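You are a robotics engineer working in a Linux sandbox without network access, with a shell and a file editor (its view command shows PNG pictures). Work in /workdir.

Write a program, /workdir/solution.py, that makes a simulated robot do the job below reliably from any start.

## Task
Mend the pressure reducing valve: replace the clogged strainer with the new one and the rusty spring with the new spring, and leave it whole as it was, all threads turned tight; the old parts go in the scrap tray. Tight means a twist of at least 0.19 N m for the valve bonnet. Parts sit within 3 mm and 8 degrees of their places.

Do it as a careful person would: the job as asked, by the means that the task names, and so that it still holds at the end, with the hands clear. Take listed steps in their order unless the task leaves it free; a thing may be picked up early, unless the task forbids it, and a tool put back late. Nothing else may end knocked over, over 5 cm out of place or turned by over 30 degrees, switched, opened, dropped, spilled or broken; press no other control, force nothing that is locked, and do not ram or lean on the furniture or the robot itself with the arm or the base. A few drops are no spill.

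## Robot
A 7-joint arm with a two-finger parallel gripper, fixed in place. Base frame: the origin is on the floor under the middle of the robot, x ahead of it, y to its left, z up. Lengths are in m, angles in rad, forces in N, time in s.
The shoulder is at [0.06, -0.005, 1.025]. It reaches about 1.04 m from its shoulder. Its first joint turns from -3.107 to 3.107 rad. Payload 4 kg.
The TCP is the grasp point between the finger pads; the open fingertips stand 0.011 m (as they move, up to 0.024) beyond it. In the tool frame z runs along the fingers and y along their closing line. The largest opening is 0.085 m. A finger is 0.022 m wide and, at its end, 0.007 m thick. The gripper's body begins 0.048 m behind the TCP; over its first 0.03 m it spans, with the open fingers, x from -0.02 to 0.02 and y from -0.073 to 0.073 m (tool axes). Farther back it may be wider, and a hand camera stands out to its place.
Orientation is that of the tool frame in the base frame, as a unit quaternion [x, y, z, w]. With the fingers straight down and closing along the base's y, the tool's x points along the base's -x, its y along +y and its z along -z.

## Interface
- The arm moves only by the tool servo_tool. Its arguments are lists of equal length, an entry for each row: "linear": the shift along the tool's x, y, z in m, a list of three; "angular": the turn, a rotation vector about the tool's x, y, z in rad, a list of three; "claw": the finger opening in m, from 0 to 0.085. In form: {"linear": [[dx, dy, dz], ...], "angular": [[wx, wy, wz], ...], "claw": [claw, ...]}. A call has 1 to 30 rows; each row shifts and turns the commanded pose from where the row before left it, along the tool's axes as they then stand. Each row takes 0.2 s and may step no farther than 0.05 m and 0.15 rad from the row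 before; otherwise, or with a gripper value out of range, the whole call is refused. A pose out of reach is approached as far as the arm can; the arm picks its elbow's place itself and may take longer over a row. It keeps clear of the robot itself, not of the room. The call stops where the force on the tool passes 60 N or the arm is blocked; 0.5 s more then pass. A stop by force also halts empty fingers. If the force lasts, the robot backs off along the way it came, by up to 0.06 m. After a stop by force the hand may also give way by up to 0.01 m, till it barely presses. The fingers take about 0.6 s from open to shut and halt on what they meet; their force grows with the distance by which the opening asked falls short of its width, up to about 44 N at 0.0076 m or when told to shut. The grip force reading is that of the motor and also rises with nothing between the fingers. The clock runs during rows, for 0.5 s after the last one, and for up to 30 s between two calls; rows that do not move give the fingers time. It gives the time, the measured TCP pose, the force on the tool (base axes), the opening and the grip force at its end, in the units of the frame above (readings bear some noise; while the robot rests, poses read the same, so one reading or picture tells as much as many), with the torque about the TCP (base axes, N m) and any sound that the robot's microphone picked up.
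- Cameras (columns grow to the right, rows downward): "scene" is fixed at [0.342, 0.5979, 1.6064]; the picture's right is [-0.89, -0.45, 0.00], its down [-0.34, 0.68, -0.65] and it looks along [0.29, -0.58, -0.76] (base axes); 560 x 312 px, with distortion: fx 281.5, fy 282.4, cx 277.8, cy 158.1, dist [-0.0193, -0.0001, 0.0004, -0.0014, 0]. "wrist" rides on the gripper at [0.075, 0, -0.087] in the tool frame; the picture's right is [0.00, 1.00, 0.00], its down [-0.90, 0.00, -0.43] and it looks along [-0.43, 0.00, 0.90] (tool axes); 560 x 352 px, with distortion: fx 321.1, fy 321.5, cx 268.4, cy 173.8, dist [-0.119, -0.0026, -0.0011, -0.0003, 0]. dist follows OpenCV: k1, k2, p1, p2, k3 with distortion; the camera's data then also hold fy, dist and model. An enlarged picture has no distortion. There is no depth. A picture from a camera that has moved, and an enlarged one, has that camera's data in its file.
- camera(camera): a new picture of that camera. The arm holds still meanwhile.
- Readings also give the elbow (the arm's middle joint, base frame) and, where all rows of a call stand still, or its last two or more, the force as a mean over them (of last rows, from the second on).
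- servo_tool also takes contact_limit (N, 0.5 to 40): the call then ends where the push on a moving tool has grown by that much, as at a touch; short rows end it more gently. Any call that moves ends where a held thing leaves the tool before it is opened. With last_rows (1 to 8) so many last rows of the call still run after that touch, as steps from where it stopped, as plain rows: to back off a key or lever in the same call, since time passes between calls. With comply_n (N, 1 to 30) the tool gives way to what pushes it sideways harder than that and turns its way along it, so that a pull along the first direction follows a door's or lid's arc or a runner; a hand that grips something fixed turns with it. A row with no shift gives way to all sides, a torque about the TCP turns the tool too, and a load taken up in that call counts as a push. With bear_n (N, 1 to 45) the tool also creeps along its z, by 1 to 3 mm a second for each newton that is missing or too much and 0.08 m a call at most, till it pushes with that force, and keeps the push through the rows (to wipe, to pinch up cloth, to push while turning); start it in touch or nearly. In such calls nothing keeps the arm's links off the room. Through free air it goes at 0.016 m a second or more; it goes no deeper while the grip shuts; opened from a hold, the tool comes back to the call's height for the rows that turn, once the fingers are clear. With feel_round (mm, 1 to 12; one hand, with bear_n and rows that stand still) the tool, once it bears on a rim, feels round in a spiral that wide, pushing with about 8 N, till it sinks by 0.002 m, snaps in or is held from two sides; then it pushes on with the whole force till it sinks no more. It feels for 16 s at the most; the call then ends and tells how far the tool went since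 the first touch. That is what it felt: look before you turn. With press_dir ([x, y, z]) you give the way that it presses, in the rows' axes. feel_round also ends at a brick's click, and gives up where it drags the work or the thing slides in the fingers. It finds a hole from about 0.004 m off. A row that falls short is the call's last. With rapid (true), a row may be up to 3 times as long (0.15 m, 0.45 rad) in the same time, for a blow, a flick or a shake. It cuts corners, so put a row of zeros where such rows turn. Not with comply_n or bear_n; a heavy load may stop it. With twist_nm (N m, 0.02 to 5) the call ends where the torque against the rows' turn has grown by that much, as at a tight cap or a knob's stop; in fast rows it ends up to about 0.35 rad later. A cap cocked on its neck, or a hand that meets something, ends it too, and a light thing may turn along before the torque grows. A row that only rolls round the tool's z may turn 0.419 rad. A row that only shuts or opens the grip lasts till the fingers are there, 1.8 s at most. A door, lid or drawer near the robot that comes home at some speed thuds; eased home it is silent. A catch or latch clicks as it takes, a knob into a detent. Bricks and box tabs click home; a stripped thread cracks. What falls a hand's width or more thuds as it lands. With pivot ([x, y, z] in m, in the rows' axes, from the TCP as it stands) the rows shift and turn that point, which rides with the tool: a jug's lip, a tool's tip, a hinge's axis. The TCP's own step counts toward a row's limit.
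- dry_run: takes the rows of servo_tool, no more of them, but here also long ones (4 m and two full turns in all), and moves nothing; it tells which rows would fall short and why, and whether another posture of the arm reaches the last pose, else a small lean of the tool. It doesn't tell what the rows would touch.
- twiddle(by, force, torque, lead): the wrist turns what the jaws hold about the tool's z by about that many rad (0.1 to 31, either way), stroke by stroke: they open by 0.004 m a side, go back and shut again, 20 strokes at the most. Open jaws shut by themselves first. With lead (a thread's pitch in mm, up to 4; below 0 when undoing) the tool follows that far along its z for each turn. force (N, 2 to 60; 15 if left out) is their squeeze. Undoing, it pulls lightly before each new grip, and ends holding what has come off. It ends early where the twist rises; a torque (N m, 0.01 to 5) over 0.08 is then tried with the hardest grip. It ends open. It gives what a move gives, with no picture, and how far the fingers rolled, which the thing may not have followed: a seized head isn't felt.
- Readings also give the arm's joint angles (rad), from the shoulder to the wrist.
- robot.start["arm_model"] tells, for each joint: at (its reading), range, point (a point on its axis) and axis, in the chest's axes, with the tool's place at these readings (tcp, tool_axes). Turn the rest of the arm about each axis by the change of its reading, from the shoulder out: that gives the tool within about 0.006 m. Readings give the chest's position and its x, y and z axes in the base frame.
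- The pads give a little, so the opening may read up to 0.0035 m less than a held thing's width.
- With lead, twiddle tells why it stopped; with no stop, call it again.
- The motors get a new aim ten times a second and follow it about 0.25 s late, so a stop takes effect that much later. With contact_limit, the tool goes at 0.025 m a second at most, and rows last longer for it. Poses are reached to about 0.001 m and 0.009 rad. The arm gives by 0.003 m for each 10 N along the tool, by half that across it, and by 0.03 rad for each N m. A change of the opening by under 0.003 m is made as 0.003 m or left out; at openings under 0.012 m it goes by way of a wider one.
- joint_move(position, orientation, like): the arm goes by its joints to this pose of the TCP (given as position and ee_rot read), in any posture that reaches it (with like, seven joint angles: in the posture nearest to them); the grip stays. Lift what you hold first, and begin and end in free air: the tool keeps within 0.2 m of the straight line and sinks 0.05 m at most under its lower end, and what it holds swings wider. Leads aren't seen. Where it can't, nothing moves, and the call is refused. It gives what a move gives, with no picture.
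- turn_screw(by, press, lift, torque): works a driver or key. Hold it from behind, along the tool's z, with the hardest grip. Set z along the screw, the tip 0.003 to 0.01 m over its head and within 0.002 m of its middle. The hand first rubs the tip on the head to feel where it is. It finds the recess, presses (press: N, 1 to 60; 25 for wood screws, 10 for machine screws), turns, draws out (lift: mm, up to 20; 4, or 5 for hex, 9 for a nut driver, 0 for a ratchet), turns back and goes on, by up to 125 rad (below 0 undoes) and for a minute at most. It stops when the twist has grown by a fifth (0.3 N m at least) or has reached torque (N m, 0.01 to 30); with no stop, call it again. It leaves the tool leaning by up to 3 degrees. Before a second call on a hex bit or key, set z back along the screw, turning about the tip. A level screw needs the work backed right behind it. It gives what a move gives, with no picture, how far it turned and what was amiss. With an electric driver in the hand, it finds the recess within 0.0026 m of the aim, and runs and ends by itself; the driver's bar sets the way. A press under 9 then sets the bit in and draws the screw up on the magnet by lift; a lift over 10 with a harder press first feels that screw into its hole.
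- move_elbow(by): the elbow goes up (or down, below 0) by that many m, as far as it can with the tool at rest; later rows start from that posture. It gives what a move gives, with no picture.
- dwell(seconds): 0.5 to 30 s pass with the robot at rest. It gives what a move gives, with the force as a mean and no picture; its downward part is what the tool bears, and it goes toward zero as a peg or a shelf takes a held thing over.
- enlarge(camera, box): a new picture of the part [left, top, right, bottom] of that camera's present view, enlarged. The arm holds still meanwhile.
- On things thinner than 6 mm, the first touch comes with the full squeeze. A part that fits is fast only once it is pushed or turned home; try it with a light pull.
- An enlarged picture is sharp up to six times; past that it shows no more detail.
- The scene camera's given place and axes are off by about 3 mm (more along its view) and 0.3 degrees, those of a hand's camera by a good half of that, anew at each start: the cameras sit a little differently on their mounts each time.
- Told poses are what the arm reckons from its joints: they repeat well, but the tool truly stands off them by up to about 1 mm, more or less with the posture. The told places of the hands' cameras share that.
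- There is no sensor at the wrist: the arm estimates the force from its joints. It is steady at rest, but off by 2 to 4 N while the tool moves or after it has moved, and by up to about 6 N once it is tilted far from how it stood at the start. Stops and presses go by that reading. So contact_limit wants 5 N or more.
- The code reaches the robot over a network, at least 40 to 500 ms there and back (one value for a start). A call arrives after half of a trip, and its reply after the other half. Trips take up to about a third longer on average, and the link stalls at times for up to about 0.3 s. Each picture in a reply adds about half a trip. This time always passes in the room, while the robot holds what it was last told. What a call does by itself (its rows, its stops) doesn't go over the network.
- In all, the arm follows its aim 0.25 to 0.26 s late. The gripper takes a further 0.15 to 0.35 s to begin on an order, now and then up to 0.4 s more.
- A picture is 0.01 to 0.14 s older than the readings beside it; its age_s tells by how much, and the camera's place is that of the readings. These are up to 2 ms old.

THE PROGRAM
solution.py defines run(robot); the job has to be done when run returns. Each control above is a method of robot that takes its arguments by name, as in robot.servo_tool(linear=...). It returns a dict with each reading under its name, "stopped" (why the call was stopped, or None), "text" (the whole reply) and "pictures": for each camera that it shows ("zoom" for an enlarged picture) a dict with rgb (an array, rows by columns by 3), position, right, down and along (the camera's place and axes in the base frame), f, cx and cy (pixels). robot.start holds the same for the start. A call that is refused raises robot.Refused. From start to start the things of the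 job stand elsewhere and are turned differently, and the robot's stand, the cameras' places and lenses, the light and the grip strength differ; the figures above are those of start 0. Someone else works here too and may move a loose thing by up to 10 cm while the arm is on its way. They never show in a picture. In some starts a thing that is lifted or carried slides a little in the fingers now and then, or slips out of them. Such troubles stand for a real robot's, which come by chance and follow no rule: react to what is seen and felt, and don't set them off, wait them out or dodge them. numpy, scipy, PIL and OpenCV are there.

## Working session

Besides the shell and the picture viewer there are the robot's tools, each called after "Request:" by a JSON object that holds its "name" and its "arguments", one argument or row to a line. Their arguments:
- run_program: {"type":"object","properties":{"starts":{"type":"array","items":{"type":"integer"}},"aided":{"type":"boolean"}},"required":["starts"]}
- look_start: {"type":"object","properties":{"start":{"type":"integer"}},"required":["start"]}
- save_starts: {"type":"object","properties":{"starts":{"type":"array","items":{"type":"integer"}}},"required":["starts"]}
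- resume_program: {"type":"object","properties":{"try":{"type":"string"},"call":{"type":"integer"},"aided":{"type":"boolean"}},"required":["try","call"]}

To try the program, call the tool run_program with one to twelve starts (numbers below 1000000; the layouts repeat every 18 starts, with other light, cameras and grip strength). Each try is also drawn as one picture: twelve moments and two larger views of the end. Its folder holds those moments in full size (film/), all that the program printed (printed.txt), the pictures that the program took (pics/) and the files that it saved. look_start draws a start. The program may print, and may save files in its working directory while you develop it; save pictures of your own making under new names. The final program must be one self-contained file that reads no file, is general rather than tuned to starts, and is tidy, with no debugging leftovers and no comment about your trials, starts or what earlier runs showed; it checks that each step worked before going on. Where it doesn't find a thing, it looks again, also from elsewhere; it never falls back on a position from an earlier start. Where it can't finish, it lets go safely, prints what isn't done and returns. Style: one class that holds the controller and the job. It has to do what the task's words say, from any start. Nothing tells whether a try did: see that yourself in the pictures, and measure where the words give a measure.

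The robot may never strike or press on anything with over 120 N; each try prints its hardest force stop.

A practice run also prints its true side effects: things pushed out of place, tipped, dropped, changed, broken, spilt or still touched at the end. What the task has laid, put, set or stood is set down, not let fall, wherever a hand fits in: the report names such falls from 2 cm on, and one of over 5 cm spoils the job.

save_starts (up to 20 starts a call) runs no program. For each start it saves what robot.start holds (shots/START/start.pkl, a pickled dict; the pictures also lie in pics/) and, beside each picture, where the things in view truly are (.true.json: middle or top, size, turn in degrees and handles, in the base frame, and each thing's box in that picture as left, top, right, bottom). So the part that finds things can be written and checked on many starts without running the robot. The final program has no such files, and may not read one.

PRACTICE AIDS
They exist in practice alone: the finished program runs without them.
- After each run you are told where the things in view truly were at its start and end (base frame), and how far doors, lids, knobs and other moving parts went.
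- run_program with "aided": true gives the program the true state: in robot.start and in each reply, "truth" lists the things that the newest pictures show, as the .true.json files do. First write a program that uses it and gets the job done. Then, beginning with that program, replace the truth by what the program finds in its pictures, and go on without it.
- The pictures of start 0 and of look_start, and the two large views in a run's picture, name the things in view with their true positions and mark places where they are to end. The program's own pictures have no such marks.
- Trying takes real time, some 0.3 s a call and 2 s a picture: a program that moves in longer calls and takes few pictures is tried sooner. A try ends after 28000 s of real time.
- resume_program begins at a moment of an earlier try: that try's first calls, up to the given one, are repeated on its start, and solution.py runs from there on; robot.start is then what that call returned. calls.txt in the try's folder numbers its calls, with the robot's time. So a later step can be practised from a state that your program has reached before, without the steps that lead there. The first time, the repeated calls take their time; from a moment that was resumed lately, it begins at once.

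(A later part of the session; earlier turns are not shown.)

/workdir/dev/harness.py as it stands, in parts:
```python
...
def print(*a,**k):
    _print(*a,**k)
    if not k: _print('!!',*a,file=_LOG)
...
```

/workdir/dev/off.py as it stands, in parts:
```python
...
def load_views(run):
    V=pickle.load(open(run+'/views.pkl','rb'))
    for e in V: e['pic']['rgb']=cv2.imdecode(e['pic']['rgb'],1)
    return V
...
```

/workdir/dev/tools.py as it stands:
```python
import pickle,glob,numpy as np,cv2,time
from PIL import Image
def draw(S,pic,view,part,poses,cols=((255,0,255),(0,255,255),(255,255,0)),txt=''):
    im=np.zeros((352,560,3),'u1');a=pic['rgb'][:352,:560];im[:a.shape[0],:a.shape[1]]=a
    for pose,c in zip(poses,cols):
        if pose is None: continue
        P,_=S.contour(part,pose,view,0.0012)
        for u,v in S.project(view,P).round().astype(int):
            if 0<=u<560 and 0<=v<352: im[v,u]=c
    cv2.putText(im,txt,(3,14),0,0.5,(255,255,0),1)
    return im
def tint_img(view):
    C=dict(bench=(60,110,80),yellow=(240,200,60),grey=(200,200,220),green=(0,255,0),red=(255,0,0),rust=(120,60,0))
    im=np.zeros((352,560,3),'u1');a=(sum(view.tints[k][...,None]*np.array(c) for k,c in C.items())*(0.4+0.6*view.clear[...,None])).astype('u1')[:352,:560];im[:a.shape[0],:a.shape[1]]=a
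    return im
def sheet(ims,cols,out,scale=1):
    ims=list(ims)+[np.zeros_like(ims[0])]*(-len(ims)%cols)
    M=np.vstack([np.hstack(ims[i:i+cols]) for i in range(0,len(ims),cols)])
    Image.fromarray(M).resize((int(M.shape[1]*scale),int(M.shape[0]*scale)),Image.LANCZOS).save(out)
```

```bash
cd /workdir/runs; awk '/install new strainer/{f=1} /install valve cart/{f=0} f' 027_start1/log.txt | cut -c1-230 | head -70
```

```text
#137 t258 install new strainer
  #137 plan_grasp: turn 0 lean -2 depth 6.0 open 56
  #140 watch: new strainer 0.57 at [401.9, 39.7, 764.8] tilt 3 err [-4.1, -1.3, -9.2] truetilt 0
  #142 watch: new strainer 0.48 at [401.4, 39.5, 764.8] tilt 3 err [-4.6, -1.5, -9.2] truetilt 0
  #145 see_in_hand: 0.41 [1.2, 27.1] -1 | 0.60 [5.1, 17.8] -1 | 0.60 [5.7, 17.3] -2 true ([6.0, 17.8], 0) gap 38.1
  #148 watch: valve body 0.73 [515.7, -210.0, 790.0]
  #150 see_in_hand: 0.67 [5.1, 17.8] -1 | 0.67 [5.8, 17.2] -1 | 0.67 [6.0, 17.0] -2 true ([5.5, 17.9], 3) gap 38.1
  #150 check_hold: at [515.9, -209.8, 838.7] tilt 1 err [-4.1, 2.2, -9.3] truetilt 3
    #152 servo_tool stop: row 6: the force on the tool chang F [-1.0, 1.8, 0.5] M [-0.32, -0.15, 0.15] z 0.8446 ('foot est 800.4', [0.809, 0.845]) 
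  #154 see_in_hand: 0.65 [5.1, 17.8] -1 | 0.65 [5.8, 17.2] -1 | 0.66 [6.7, 16.6] -4 true ([5.2, 18.0], 2) gap 38.1
  #154 check_hold: at [516.2, -210.5, 836.9] tilt 0 err [-3.8, 2.5, -9.1] truetilt 2
    #156 servo_tool stop: row 6: the force on the tool chang F [-0.8, 1.2, 1.4] M [-0.19, -0.09, 0.16] z 0.8445 ('foot est 800.3', [0.809, 0.845]) 
  #158 see_in_hand: 0.64 [5.1, 17.8] -1 | 0.64 [5.8, 17.1] -1 | 0.65 [7.1, 16.5] -5 true ([5.3, 17.4], 2) gap 38.1
  #158 check_hold: at [517.9, -211.1, 837.3] tilt 0 err [-4.1, 1.9, -9.7] truetilt 2
    #160 servo_tool stop: row 5: the force on the tool chang F [-1.1, -0.2, 0.7] M [-0.07, -0.24, 0.1] z 0.8443 ('foot est 800.1', [0.809, 0.845]) 
  #162 see_in_hand: 0.65 [5.1, 17.8] -1 | 0.64 [5.7, 17.3] -1 | 0.65 [6.6, 16.9] -5 true ([5.5, 17.7], 2) gap 38.1
  #162 check_hold: at [514.5, -209.2, 836.6] tilt 0 err [-4.5, 1.8, -9.4] truetilt 2
    #164 servo_tool stop: row 6: the force on the tool chang F [-0.3, 1.2, 0.9] M [-0.19, -0.04, 0.08] z 0.8444 ('foot est 800.2', [0.809, 0.845]) 
  #166 see_in_hand: 0.64 [5.1, 17.8] -1 | 0.64 [5.6, 17.3] -1 | 0.64 [6.8, 16.6] -5 true ([5.9, 17.8], 2) gap 38.1
  #166 check_hold: at [516.6, -208.3, 836.7] tilt 0 err [-4.4, 2.7, -9.3] truetilt 2
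    #168 servo_tool stop: row 6: the force on the tool chang F [-0.4, 0.7, 1.6] M [-0.1, -0.11, 0.06] z 0.8445 ('foot est 800.3', [0.809, 0.845]) 
!! 296 s: the new strainer does not go onto its seat
#169 t296 recover
  #169 plan_spot: [584.0, -382.0] turn 0 lean -1
  #172 see_in_hand: 0.59 [5.1, 17.8] -1 | 0.59 [5.5, 17.3] -1 | 0.61 [5.7, 17.1] -3 true ([4.9, 17.6], 2) gap 38.1
  #172 check_hold: at [584.1, -381.9, 802.4] tilt 0 err [-2.9, 3.1, -9.6] truetilt 2
  #172 plan_spot: [584.0, -382.0] turn 0 lean -1
!! 304 s: the new strainer did not come down on its spot
#175 t304 recover
  #175 plan_spot: [584.0, -382.0] turn 0 lean -1
  #178 see_in_hand: 0.59 [5.1, 17.8] -1 | 0.59 [5.6, 17.3] -1 | 0.60 [5.7, 17.1] -2 true ([5.7, 17.6], 2) gap 38.1
  #178 check_hold: at [585.3, -382.6, 802.5] tilt 0 err [-3.7, 3.4, -9.5] truetilt 2
  #178 plan_spot: [584.0, -382.0] turn 0 lean -1
!! 311 s: the new strainer did not come down on its spot
#181 t311 recover
  #181 plan_spot: [584.0, -382.0] turn 0 lean -1
  #184 see_in_hand: 0.59 [5.1, 17.8] -1 | 0.59 [5.6, 17.3] -1 | 0.60 [5.7, 17.1] -3 true ([5.2, 17.5], 2) gap 38.1
  #184 check_hold: at [583.9, -381.7, 802.3] tilt 0 err [-3.1, 3.3, -9.7] truetilt 2
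  #184 plan_spot: [584.0, -382.0] turn 0 lean -1
  let_go at [584.5, -382.0, 751.1] tilt 0 err [-4.5, 3.0, -9.9] truetilt 2 F [-0.6, 1.2, -0.1]
  #191 watch: new strainer 0.69 at [589.8, -385.9, 751.1] tilt 0 err [-1.2, 1.1, -5.9] truetilt 0
  #202 survey: spares board [1.5, 0.5] 0 scrap tray [-2.2, 0.8] -0 reducing valve stand [1.2, 0.0] 0
#202 t345 install new strainer
  #202 plan_grasp: turn 0 lean 0 depth 6.0 open 56
  #205 watch: new strainer 0.70 at [589.4, -385.7, 751.1] tilt 0 err [-1.6, 1.3, -5.9] truetilt 0
  #207 watch: new strainer 0.67 at [589.5, -385.9, 751.1] tilt 0 err [-1.5, 1.1, -5.9] truetilt 0
  #210 see_in_hand: 0.64 [0.1, 27.6] -0 | 0.71 [2.3, 21.1] -0 | 0.71 [2.3, 21.1] -0 true ([1.5, 21.6], 0) gap 37.6
  #213 watch: valve body 0.72 [515.8, -209.9, 790.0]
  #215 see_in_hand: 0.59 [2.3, 21.1] -0 | 0.59 [1.9, 21.4] -0 | 0.60 [1.8, 21.5] 1 true ([1.5, 21.0], 0) gap 37.6
  #215 check_hold: at [516.4, -209.0, 838.5] tilt 0 err [-1.6, 1.0, -6.5] truetilt 0
    #217 servo_tool stop: row 4: the force on the tool chang F [0.1, 0.4, 1.0] M [-0.1, -0.1, 0.1] z 0.8485 ('foot est 804.1', [0.81, 0.844]) 
  #219 see_in_hand: 0.58 [2.3, 21.1] -0 | 0.59 [1.8, 21.4] -0 | 0.59 [1.7, 21.5] 0 true ([1.3, 21.8], 0) gap 37.6
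  #219 check_hold: at [515.6, -210.0, 837.3] tilt 0 err [-1.4, 1.0, -5.7] truetilt 0
    #221 servo_tool stop: row 5: the force on the tool chang F [-0.4, 1.3, 0.1] M [-0.21, -0.05, 0.06] z 0.8481 ('foot est 803.7', [0.81, 0.844]) 
  #223 see_in_hand: 0.59 [2.3, 21.1] -0 | 0.59 [1.8, 21.5] -0 | 0.60 [2.0, 21.2] -1 true ([2.0, 21.9], 1) gap 37.6
  #223 check_hold: at [518.1, -211.4, 837.5] tilt 0 err [-1.9, 1.6, -5.5] truetilt 1
  let_go at [513.3, -208.8, 806.5] tilt 0 err [-2.7, 1.2, -5.5] truetilt 0 F [-2.7, 1.6, 0.5]
  #229 watch: new strainer 0.75 at [515.6, -210.7, 809.0] tilt 0 err [0.6, -0.7, 0.0] truetilt 0
```

View /workdir/runs/027_start15/film.png

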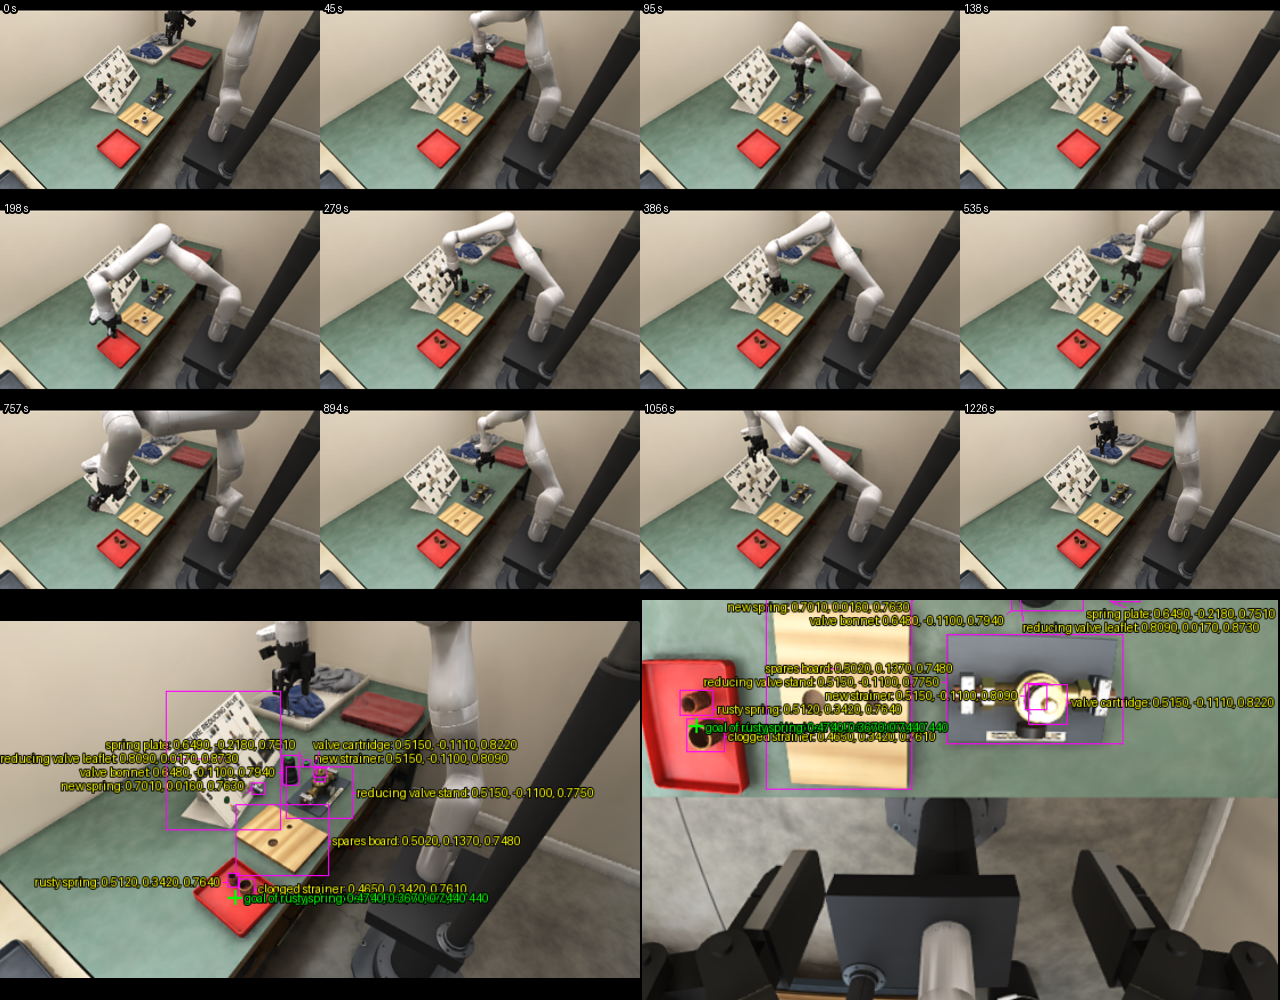

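```bash
cd /workdir/runs; grep -n "inspect\|candidates" 027_start1/log.txt 027_start3/log.txt 027_start4/log.txt 027_start0/log.txt 027_start13/log.txt | cut -c1-220; head -12 027_start15/log.txt | tail -1;  grep "inspect" 027_start15/log.txt | head -2;  awk '/#324 plan_spot/{f=1} f' 027_start15/log.txt | cut -c1-230 | head -50; grep -h "END" 027_start{0,1,3,4,13}/log.txt | grep "new\|plate\|cartr"
```

```text
027_start1/log.txt:8:  #18 candidates: new strainer 19 [[401.0, 38.0], [445.0, 129.0], [521.0, 89.0], [487.0, 127.0]] true [0.406, 0.041, 0.774] cpu 6
027_start1/log.txt:9:  #22 inspect: new strainer near [401.0, 38.0] 0.72 at [404.1, 40.7, 764.8] tilt 3 err [-1.9, -0.3, -9.2] truetilt 0
027_start1/log.txt:11:  #22 candidates: new spring 14 [[447.0, 124.0], [467.0, -179.0], [458.0, -247.0], [794.0, -134.0]] true [0.447, 0.125, 0.752] cpu 4
027_start1/log.txt:12:  #26 inspect: new spring near [447.0, 124.0] 0.60 at [448.6, 123.7, 752.4] tilt 90 err [1.6, -1.3, 0.4] truetilt 90
027_start3/log.txt:8:  #18 candidates: new strainer 16 [[508.0, 129.0], [499.0, 27.0], [565.0, -102.0], [578.0, -69.0]] true [0.508, 0.126, 0.774] cpu 5
027_start3/log.txt:9:  #22 inspect: new strainer near [508.0, 129.0] 0.81 at [506.5, 126.3, 774.0] tilt 0 err [-1.5, 0.3, 0.0] truetilt 0
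027_start3/log.txt:11:  #22 candidates: new spring 11 [[506.0, 23.0], [555.0, -112.0], [554.0, -68.0], [615.0, -3.0]] true [0.504, 0.022, 0.752]
027_start3/log.txt:12:  #26 inspect: new spring near [506.0, 23.0] 0.63 at [502.4, 23.0, 748.5] tilt 87 err [-1.6, 1.0, -3.5] truetilt 90
027_start4/log.txt:8:  #18 candidates: new strainer 18 [[427.0, 87.0], [514.0, -159.0], [518.0, 40.0], [517.0, -121.0]] true [0.427, 0.085, 0.759] cpu 6
027_start4/log.txt:9:  #22 inspect: new strainer near [427.0, 87.0] 0.84 at [427.9, 84.1, 758.8] tilt 90 err [0.9, -0.9, -0.2] truetilt 90
027_start4/log.txt:11:  #22 candidates: new spring 12 [[518.0, 40.0], [508.0, -166.0], [504.0, -121.0], [503.0, -204.0]] true [0.518, 0.04, 0.777]
027_start4/log.txt:12:  #26 inspect: new spring near [518.0, 40.0] 0.71 at [517.5, 38.9, 777.0] tilt 0 err [-0.5, -1.1, 0.0] truetilt 0
027_start0/log.txt:8:  #18 candidates: new strainer 21 [[559.0, 126.0], [614.0, -159.0], [518.0, 116.0], [626.0, 5.0]] true [0.56, 0.128, 0.774] cpu 6
027_start0/log.txt:9:  #22 inspect: new strainer near [559.0, 126.0] 0.82 at [558.7, 128.2, 774.0] tilt 0 err [-1.3, 0.2, 0.0] truetilt 0
027_start0/log.txt:11:  #22 candidates: new spring 10 [[624.0, 10.0], [606.0, -166.0], [602.0, -133.0], [674.0, -53.0]] true [0.624, 0.012, 0.777]
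027_start0/log.txt:12:  #26 inspect: new spring near [624.0, 10.0] 0.73 at [622.4, 11.9, 777.0] tilt 0 err [-1.6, -0.1, 0.0] truetilt 0
027_start13/log.txt:8:  #18 candidates: new strainer 18 [[476.0, 105.0], [409.0, 129.0], [467.0, 190.0], [506.0, 191.0]] true [0.476, 0.104, 0.774] cpu 5
027_start13/log.txt:9:  #22 inspect: new strainer near [476.0, 105.0] 0.80 at [475.2, 102.7, 774.0] tilt 0 err [-0.8, -1.3, 0.0] truetilt 0
027_start13/log.txt:11:  #22 candidates: new spring 16 [[411.0, 132.0], [377.0, 239.0], [454.0, -128.0], [455.0, -165.0]] true [0.415, 0.13, 0.777]
027_start13/log.txt:12:  #26 inspect: new spring near [411.0, 132.0] 0.71 at [414.7, 128.9, 777.0] tilt 0 err [-0.3, -1.1, 0.0] truetilt 0
  #26 inspect: new spring near [487.0, 29.0] 0.65 at [480.6, 30.1, 746.6] tilt 87 err [-1.4, 2.1, -5.4] truetilt 90
  #22 inspect: new strainer near [461.0, 152.0] 0.79 at [458.7, 152.6, 774.0] tilt 0 err [0.7, -0.4, 0.0] truetilt 0
  #26 inspect: new spring near [487.0, 29.0] 0.65 at [480.6, 30.1, 746.6] tilt 87 err [-1.4, 2.1, -5.4] truetilt 90
  #324 plan_spot: [632.0, 6.0] turn 0 lean -0
  #327 see_in_hand: 0.02 [-1.7, 13.9] 90 | 0.08 [-3.3, 1.5] 90 | 0.12 [-4.0, 3.5] 74 true ([63.9, 53.6], 39) gap 26.1
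  #327 check_hold: at [631.8, 6.9, 796.8] tilt 90 err [-69.2, -9.1, 33.8] truetilt 39
  #327 plan_spot: [560.0, -286.0] turn 0 lean -0
    #328 servo_tool stop: row 1: the held thing left the too F [3.1, 0.7, 1.0] M [-0.04, 0.57, 0.19] z 0.8219 ('foot est 802.1', [0.738, 0.789]) 
!! 459 s: the new spring slipped out of the fingers
#328 t459 recover
  #339 survey: spares board [-2.0, 0.8] 0 scrap tray [-1.7, 3.0] 0 reducing valve stand [1.0, 0.0] 0
#339 t482 find new spring
  #339 candidates: new spring 8 [[461.0, -113.0], [457.0, -143.0], [457.0, -83.0], [670.0, 137.0]] true [0.701, 0.016, 0.763]
  #343 inspect: new spring near [461.0, -113.0] 0.25 at [480.8, -104.9, 788.6] tilt 46 err [-220.2, -120.9, 25.6] truetilt 39 cpu 9
  #347 inspect: new spring near [637.5, 6.7] 0.02 at [614.6, 30.4, 765.1] tilt 16 err [-86.4, 14.4, 2.1] truetilt 39 cpu 5
  #351 inspect: new spring near [457.0, -143.0] 0.18 at [473.1, -117.8, 788.0] tilt 27 err [-227.9, -133.8, 25.0] truetilt 39 cpu 9
  #355 inspect: new spring near [457.0, -83.0] 0.17 at [473.2, -107.1, 786.8] tilt 47 err [-227.8, -123.1, 23.8] truetilt 39 cpu 9
  #359 inspect: new spring near [670.0, 137.0] 0.22 at [692.1, 141.3, 756.2] tilt 87 err [-8.9, 125.3, -6.8] truetilt 39 cpu 8
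    REFUSED joint_move it found no way there; nothing moved
  #369 survey: spares board [-2.0, -3.0] -0 scrap tray [-1.0, 3.7] -0 reducing valve stand [1.2, 0.0] 0
  #369 candidates: new spring 9 [[458.0, -104.0], [451.0, -68.0], [454.0, -137.0], [500.0, -214.0]] true [0.701, 0.016, 0.763]
  #373 inspect: new spring near [458.0, -104.0] 0.19 at [473.2, -108.6, 787.3] tilt 51 err [-227.8, -124.6, 24.3] truetilt 39 cpu 8
  #377 inspect: new spring near [637.5, 6.7] 0.02 at [614.2, 30.5, 764.6] tilt 59 err [-86.8, 14.5, 1.6] truetilt 39 cpu 4
  #381 inspect: new spring near [451.0, -68.0] 0.13 at [464.2, -74.8, 760.4] tilt 90 err [-236.8, -90.8, -2.6] truetilt 39 cpu 8
  #385 inspect: new spring near [454.0, -137.0] 0.18 at [472.5, -114.7, 788.3] tilt 29 err [-228.5, -130.7, 25.3] truetilt 39 cpu 9
  #389 inspect: new spring near [500.0, -214.0] 0.26 at [515.7, -199.9, 788.1] tilt 34 err [-185.3, -215.9, 25.1] truetilt 39 cpu 8
  #399 survey: spares board [-2.0, -1.8] 0 scrap tray [-1.7, 3.0] -0 reducing valve stand [-0.5, 0.0] 0
  #399 candidates: new spring 8 [[455.0, -110.0], [448.0, -69.0], [454.0, -139.0], [526.0, -217.0]] true [0.701, 0.016, 0.763]
  #403 inspect: new spring near [455.0, -110.0] 0.15 at [465.6, -111.7, 770.0] tilt 28 err [-235.4, -127.7, 7.0] truetilt 39 cpu 8
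  #407 inspect: new spring near [637.5, 6.7] 0.02 at [614.1, 30.5, 765.3] tilt 16 err [-86.9, 14.5, 2.3] truetilt 39 cpu 5
  #411 inspect: new spring near [448.0, -69.0] 0.13 at [463.6, -69.3, 760.4] tilt 90 err [-237.4, -85.3, -2.6] truetilt 39 cpu 8
  #415 inspect: new spring near [454.0, -139.0] 0.19 at [471.0, -113.0, 782.7] tilt 23 err [-230.0, -129.0, 19.7] truetilt 39 cpu 8
  #419 inspect: new spring near [526.0, -217.0] 0.26 at [521.6, -199.1, 783.7] tilt 32 err [-179.4, -215.1, 20.7] truetilt 39 cpu 7
!! 734 s: the new spring is nowhere to be seen
#419 t734 recover
  #429 survey: spares board [-2.0, -3.0] 0 scrap tray [-1.0, 3.0] -0 reducing valve stand [0.5, 0.0] 0
#429 t761 find new spring
  #429 candidates: new spring 7 [[461.0, -113.0], [457.0, -145.0], [451.0, -68.0], [673.0, 135.0]] true [0.701, 0.016, 0.763]
  #433 inspect: new spring near [461.0, -113.0] 0.27 at [480.6, -105.1, 787.7] tilt 47 err [-220.4, -121.1, 24.7] truetilt 39 cpu 7
  #437 inspect: new spring near [637.5, 6.7] 0.02 at [615.3, 30.8, 765.1] tilt 17 err [-85.7, 14.8, 2.1] truetilt 39
  #441 inspect: new spring near [457.0, -145.0] 0.17 at [473.4, -119.2, 785.7] tilt 28 err [-227.6, -135.2, 22.7] truetilt 39 cpu 8
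  #445 inspect: new spring near [451.0, -68.0] 0.13 at [458.8, -78.5, 775.1] tilt 53 err [-242.2, -94.5, 12.1] truetilt 39 cpu 8
  #449 inspect: new spring near [673.0, 135.0] 0.20 at [695.1, 142.6, 756.3] tilt 79 err [-5.9, 126.6, -6.7] truetilt 39 cpu 8
    REFUSED joint_move it found no way there; nothing moved
  #459 survey: spares board [-2.0, -3.0] -0 scrap tray [-2.5, 3.7] -0 reducing valve stand [0.5, 0.0] 0
  #459 candidates: new spring 7 [[455.0, -114.0], [451.0, -68.0], [526.0, -217.0], [679.0, 210.0]] true [0.701, 0.016, 0.763]
  #463 inspect: new spring near [455.0, -114.0] 0.17 at [466.3, -110.0, 768.4] tilt 45 err [-234.7, -126.0, 5.4] truetilt 39 cpu 7
  #467 inspect: new spring near [637.5, 6.7] 0.02 at [615.0, 30.7, 765.0] tilt 17 err [-86.0, 14.7, 2.0] truetilt 39 cpu 4
  #471 inspect: new spring near [451.0, -68.0] 0.13 at [458.7, -75.4, 773.9] tilt 47 err [-242.3, -91.4, 10.9] truetilt 39 cpu 6
  #475 inspect: new spring near [526.0, -217.0] 0.25 at [522.4, -203.5, 776.5] tilt 82 err [-178.6, -219.5, 13.5] truetilt 39 cpu 6
  #479 inspect: new spring near [679.0, 210.0] 0.10 at [685.3, 188.8, 760.0] tilt 47 err [-15.7, 172.8, -3.0] truetilt 39 cpu 7
    #480 short: from [697, 216, 907] h19 l-0 to [697, 216, 1050] h19 l-0 got [696, 216, 1016] h19 l0 q [0.33, 1.13, 0.14, 0.04, -0.13, 1.97, 0.02]
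  #489 survey: spares board [-2.0, -1.8] 0 scrap tray [3.5, 3.0] 0 reducing valve stand [1.0, 0.0] 0
END new strainer [0.665, -0.16, 0.809] 0
END new spring [0.666, -0.16, 0.855] 0
END valve cartridge [0.665, -0.16, 0.822] 0
END spring plate [0.666, -0.16, 0.877] 0
END new strainer [0.516, -0.21, 0.809] 0
END new spring [0.515, -0.21, 0.855] 180
END valve cartridge [0.516, -0.21, 0.822] 0
END spring plate [0.516, -0.21, 0.877] 0
END new strainer [0.615, -0.11, 0.809] 0
END new spring [0.614, -0.11, 0.855] 0
END valve cartridge [0.615, -0.11, 0.822] 0
END spring plate [0.615, -0.109, 0.877] 0
END new strainer [0.565, -0.16, 0.809] 180
END new spring [0.565, -0.161, 0.855] 0
END valve cartridge [0.566, -0.161, 0.822] 0
END spring plate [0.565, -0.161, 0.877] 0
END new strainer [0.515, -0.16, 0.809] 0
END new spring [0.516, -0.161, 0.855] 0
END valve cartridge [0.515, -0.161, 0.822] 0
END spring plate [0.515, -0.161, 0.877] 0
```

```bash
cd /workdir/dev; awk '/#489 survey/{f=1} f' ../runs/027_start15/log.txt | cut -c1-200 | head -12; cat > t8.py <<'EOF'
from off import *
V=load_views('../runs/027_start15')
ns=[e['n'] for e in V];print([n for n in ns if 480<n<520])
sel=[e for e in V if 489<e['n']<515][:6]
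sheet([cv2.resize(e['pic']['rgb'],(560,352)) for e in sel],3,'/tmp/a.png',0.8)
EOF
python t8.py
```

```text
  #489 survey: spares board [-2.0, -1.8] 0 scrap tray [3.5, 3.0] 0 reducing valve stand [1.0, 0.0] 0
  #489 candidates: new spring 8 [[458.0, -111.0], [448.0, -69.0], [449.0, -148.0], [704.0, 16.0]] true [0.701, 0.016, 0.763]
  #493 inspect: new spring near [458.0, -111.0] 0.24 at [480.7, -105.1, 788.1] tilt 47 err [-220.3, -121.1, 25.1] truetilt 39 cpu 6
  #497 inspect: new spring near [637.5, 6.7] 0.02 at [615.0, 30.3, 765.1] tilt 18 err [-86.0, 14.3, 2.1] truetilt 39
  #501 inspect: new spring near [448.0, -69.0] 0.12 at [464.1, -69.2, 760.4] tilt 90 err [-236.9, -85.2, -2.6] truetilt 39 cpu 6
  #505 inspect: new spring near [449.0, -148.0] 0.14 at [456.0, -147.4, 771.9] tilt 40 err [-245.0, -163.4, 8.9] truetilt 39 cpu 6
  #509 inspect: new spring near [704.0, 16.0] 0.64 at [701.5, 15.5, 759.4] tilt 41 err [0.5, -0.5, -3.6] truetilt 39 cpu 6
#509 t990 install new spring
!! 990 s: the new spring lies where the fingers cannot get at it
#509 t990 recover
  #519 survey: spares board [-2.0, -2.3] 0 scrap tray [-2.5, 3.0] 0 reducing valve stand [0.5, 0.0] 0
#519 t1024 find new spring
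[482, 484, 486, 488, 491, 493, 495, 497, 499, 501, 503, 505, 507, 509, 512, 514, 516, 518]
```

View /tmp/a.png

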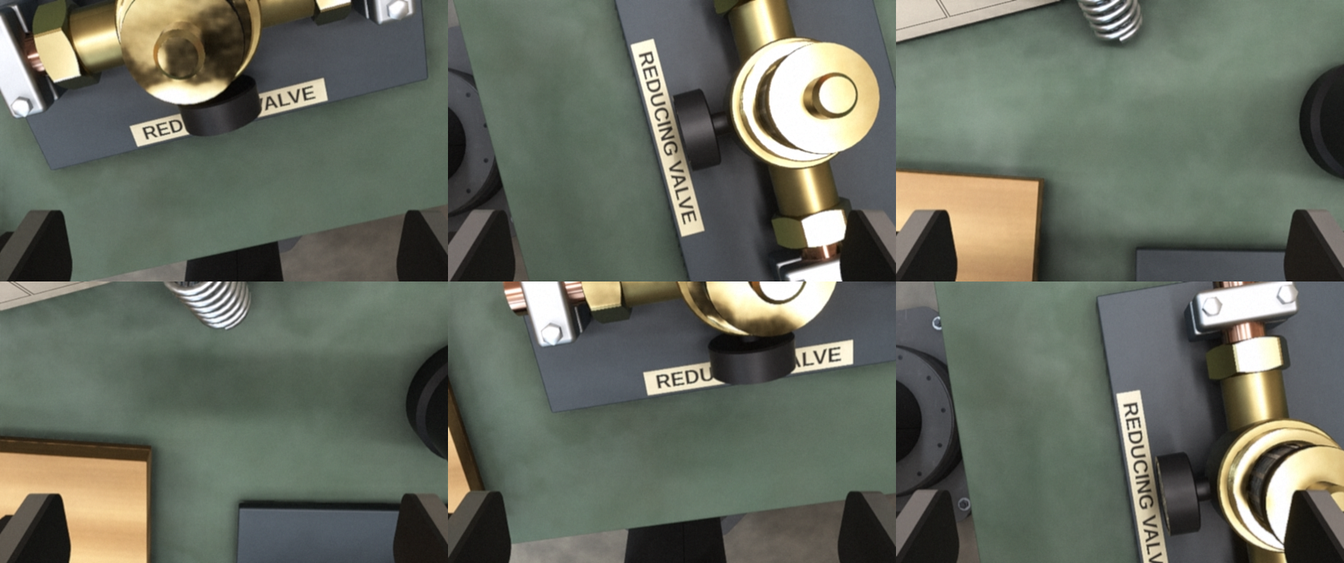

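```bash
cd /workdir/runs; for s in 0 1 3 4 13; do grep -E "^ -?[0-9]\.[0-9]+/|tighten:" 027_start$s/log.txt | cut -c1-700; done
```

```text
 0.03/-89.0 -0.05/-95.0 -0.07/-101.0 0.15/-106.0 -0.15/-112.0 -0.05/-118.0 -0.17/-124.0 -0.14/-129.0 0.10/-135.0 0.13/-140.0 0.20/-146.0 0.11/-148.0 0.27/-154.0 0.31/-156.0 0.75/-156.0!! The bonnet was turned 4.01 times, up to 0.75 N m.
  #276 tighten: grip 44.2 {'name': 'valve bonnet', 'centre': [0.665, -0.16, 0.853], 'size': [0.058, 0.058, 0.109], 'yaw': -156.0, 'tilt': 0, 'foot_top_z': [0.798, 0.907]} stand -90.0
 -0.02/-87.0 0.01/-92.0 0.05/-98.0 -0.08/-104.0 0.02/-109.0 -0.02/-115.0 -0.07/-121.0 -0.08/-127.0 0.13/-132.0 0.16/-138.0 0.25/-143.0 0.30/-145.0 0.30/-148.0 0.32/-150.0 0.34/-152.0 0.30/-155.0 0.37/-155.0 0.39/-155.0 0.23/-155.0 0.20/-155.0 0.18/-155.0 0.02/-155.0 0.52/-155.0!! The bonnet was turned 4.06 times, up to 0.52 N m.
  #401 tighten: grip 27.6 {'name': 'valve bonnet', 'centre': [0.515, -0.21, 0.853], 'size': [0.058, 0.058, 0.109], 'yaw': -155.0, 'tilt': 0, 'foot_top_z': [0.798, 0.907]} stand -90.0
 0.26/-91.0 0.17/-94.0 0.26/-96.0 0.26/-98.0 0.27/-100.0 0.11/-102.0 0.35/-108.0 0.20/-110.0 0.02/-113.0 0.15/-118.0 0.18/-124.0 0.27/-127.0 0.15/-129.0 0.07/-135.0 0.32/-140.0 0.42/-142.0 0.44/-144.0 0.39/-146.0 0.40/-149.0 0.43/-151.0 0.39/-153.0!! The bonnet was turned 3.99 times, up to 0.44 N m.
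  #314 tighten: grip 26.8 {'name': 'valve bonnet', 'centre': [0.615, -0.11, 0.853], 'size': [0.058, 0.058, 0.109], 'yaw': -153.0, 'tilt': 0, 'foot_top_z': [0.798, 0.907]} stand -90.0
 0.12/-88.0 -0.09/-94.0 -0.03/-100.0 -0.02/-105.0 -0.06/-111.0 -0.10/-117.0 -0.10/-122.0 -0.06/-128.0 0.12/-134.0 0.21/-139.0 0.10/-142.0 0.29/-147.0 0.23/-149.0 0.29/-152.0 0.18/-154.0 1.02/-155.0!! The bonnet was turned 4.00 times, up to 1.02 N m.
  #297 tighten: grip 39.6 {'name': 'valve bonnet', 'centre': [0.565, -0.16, 0.853], 'size': [0.058, 0.058, 0.109], 'yaw': -155.0, 'tilt': 0, 'foot_top_z': [0.798, 0.907]} stand -90.0
 -0.04/-90.0 0.07/-96.0 0.16/-101.0 0.01/-107.0 -0.04/-113.0 0.08/-119.0 0.09/-124.0 -0.13/-130.0 0.03/-136.0 0.29/-142.0 0.22/-144.0 0.17/-146.0 0.31/-148.0 0.30/-150.0 0.22/-153.0 0.40/-155.0 0.50/-157.0 0.87/-157.0!! The bonnet was turned 4.01 times, up to 0.87 N m.
  #279 tighten: grip 31.6 {'name': 'valve bonnet', 'centre': [0.515, -0.16, 0.853], 'size': [0.058, 0.058, 0.109], 'yaw': -156.0, 'tilt': 0, 'foot_top_z': [0.798, 0.907]} stand -90.0
```

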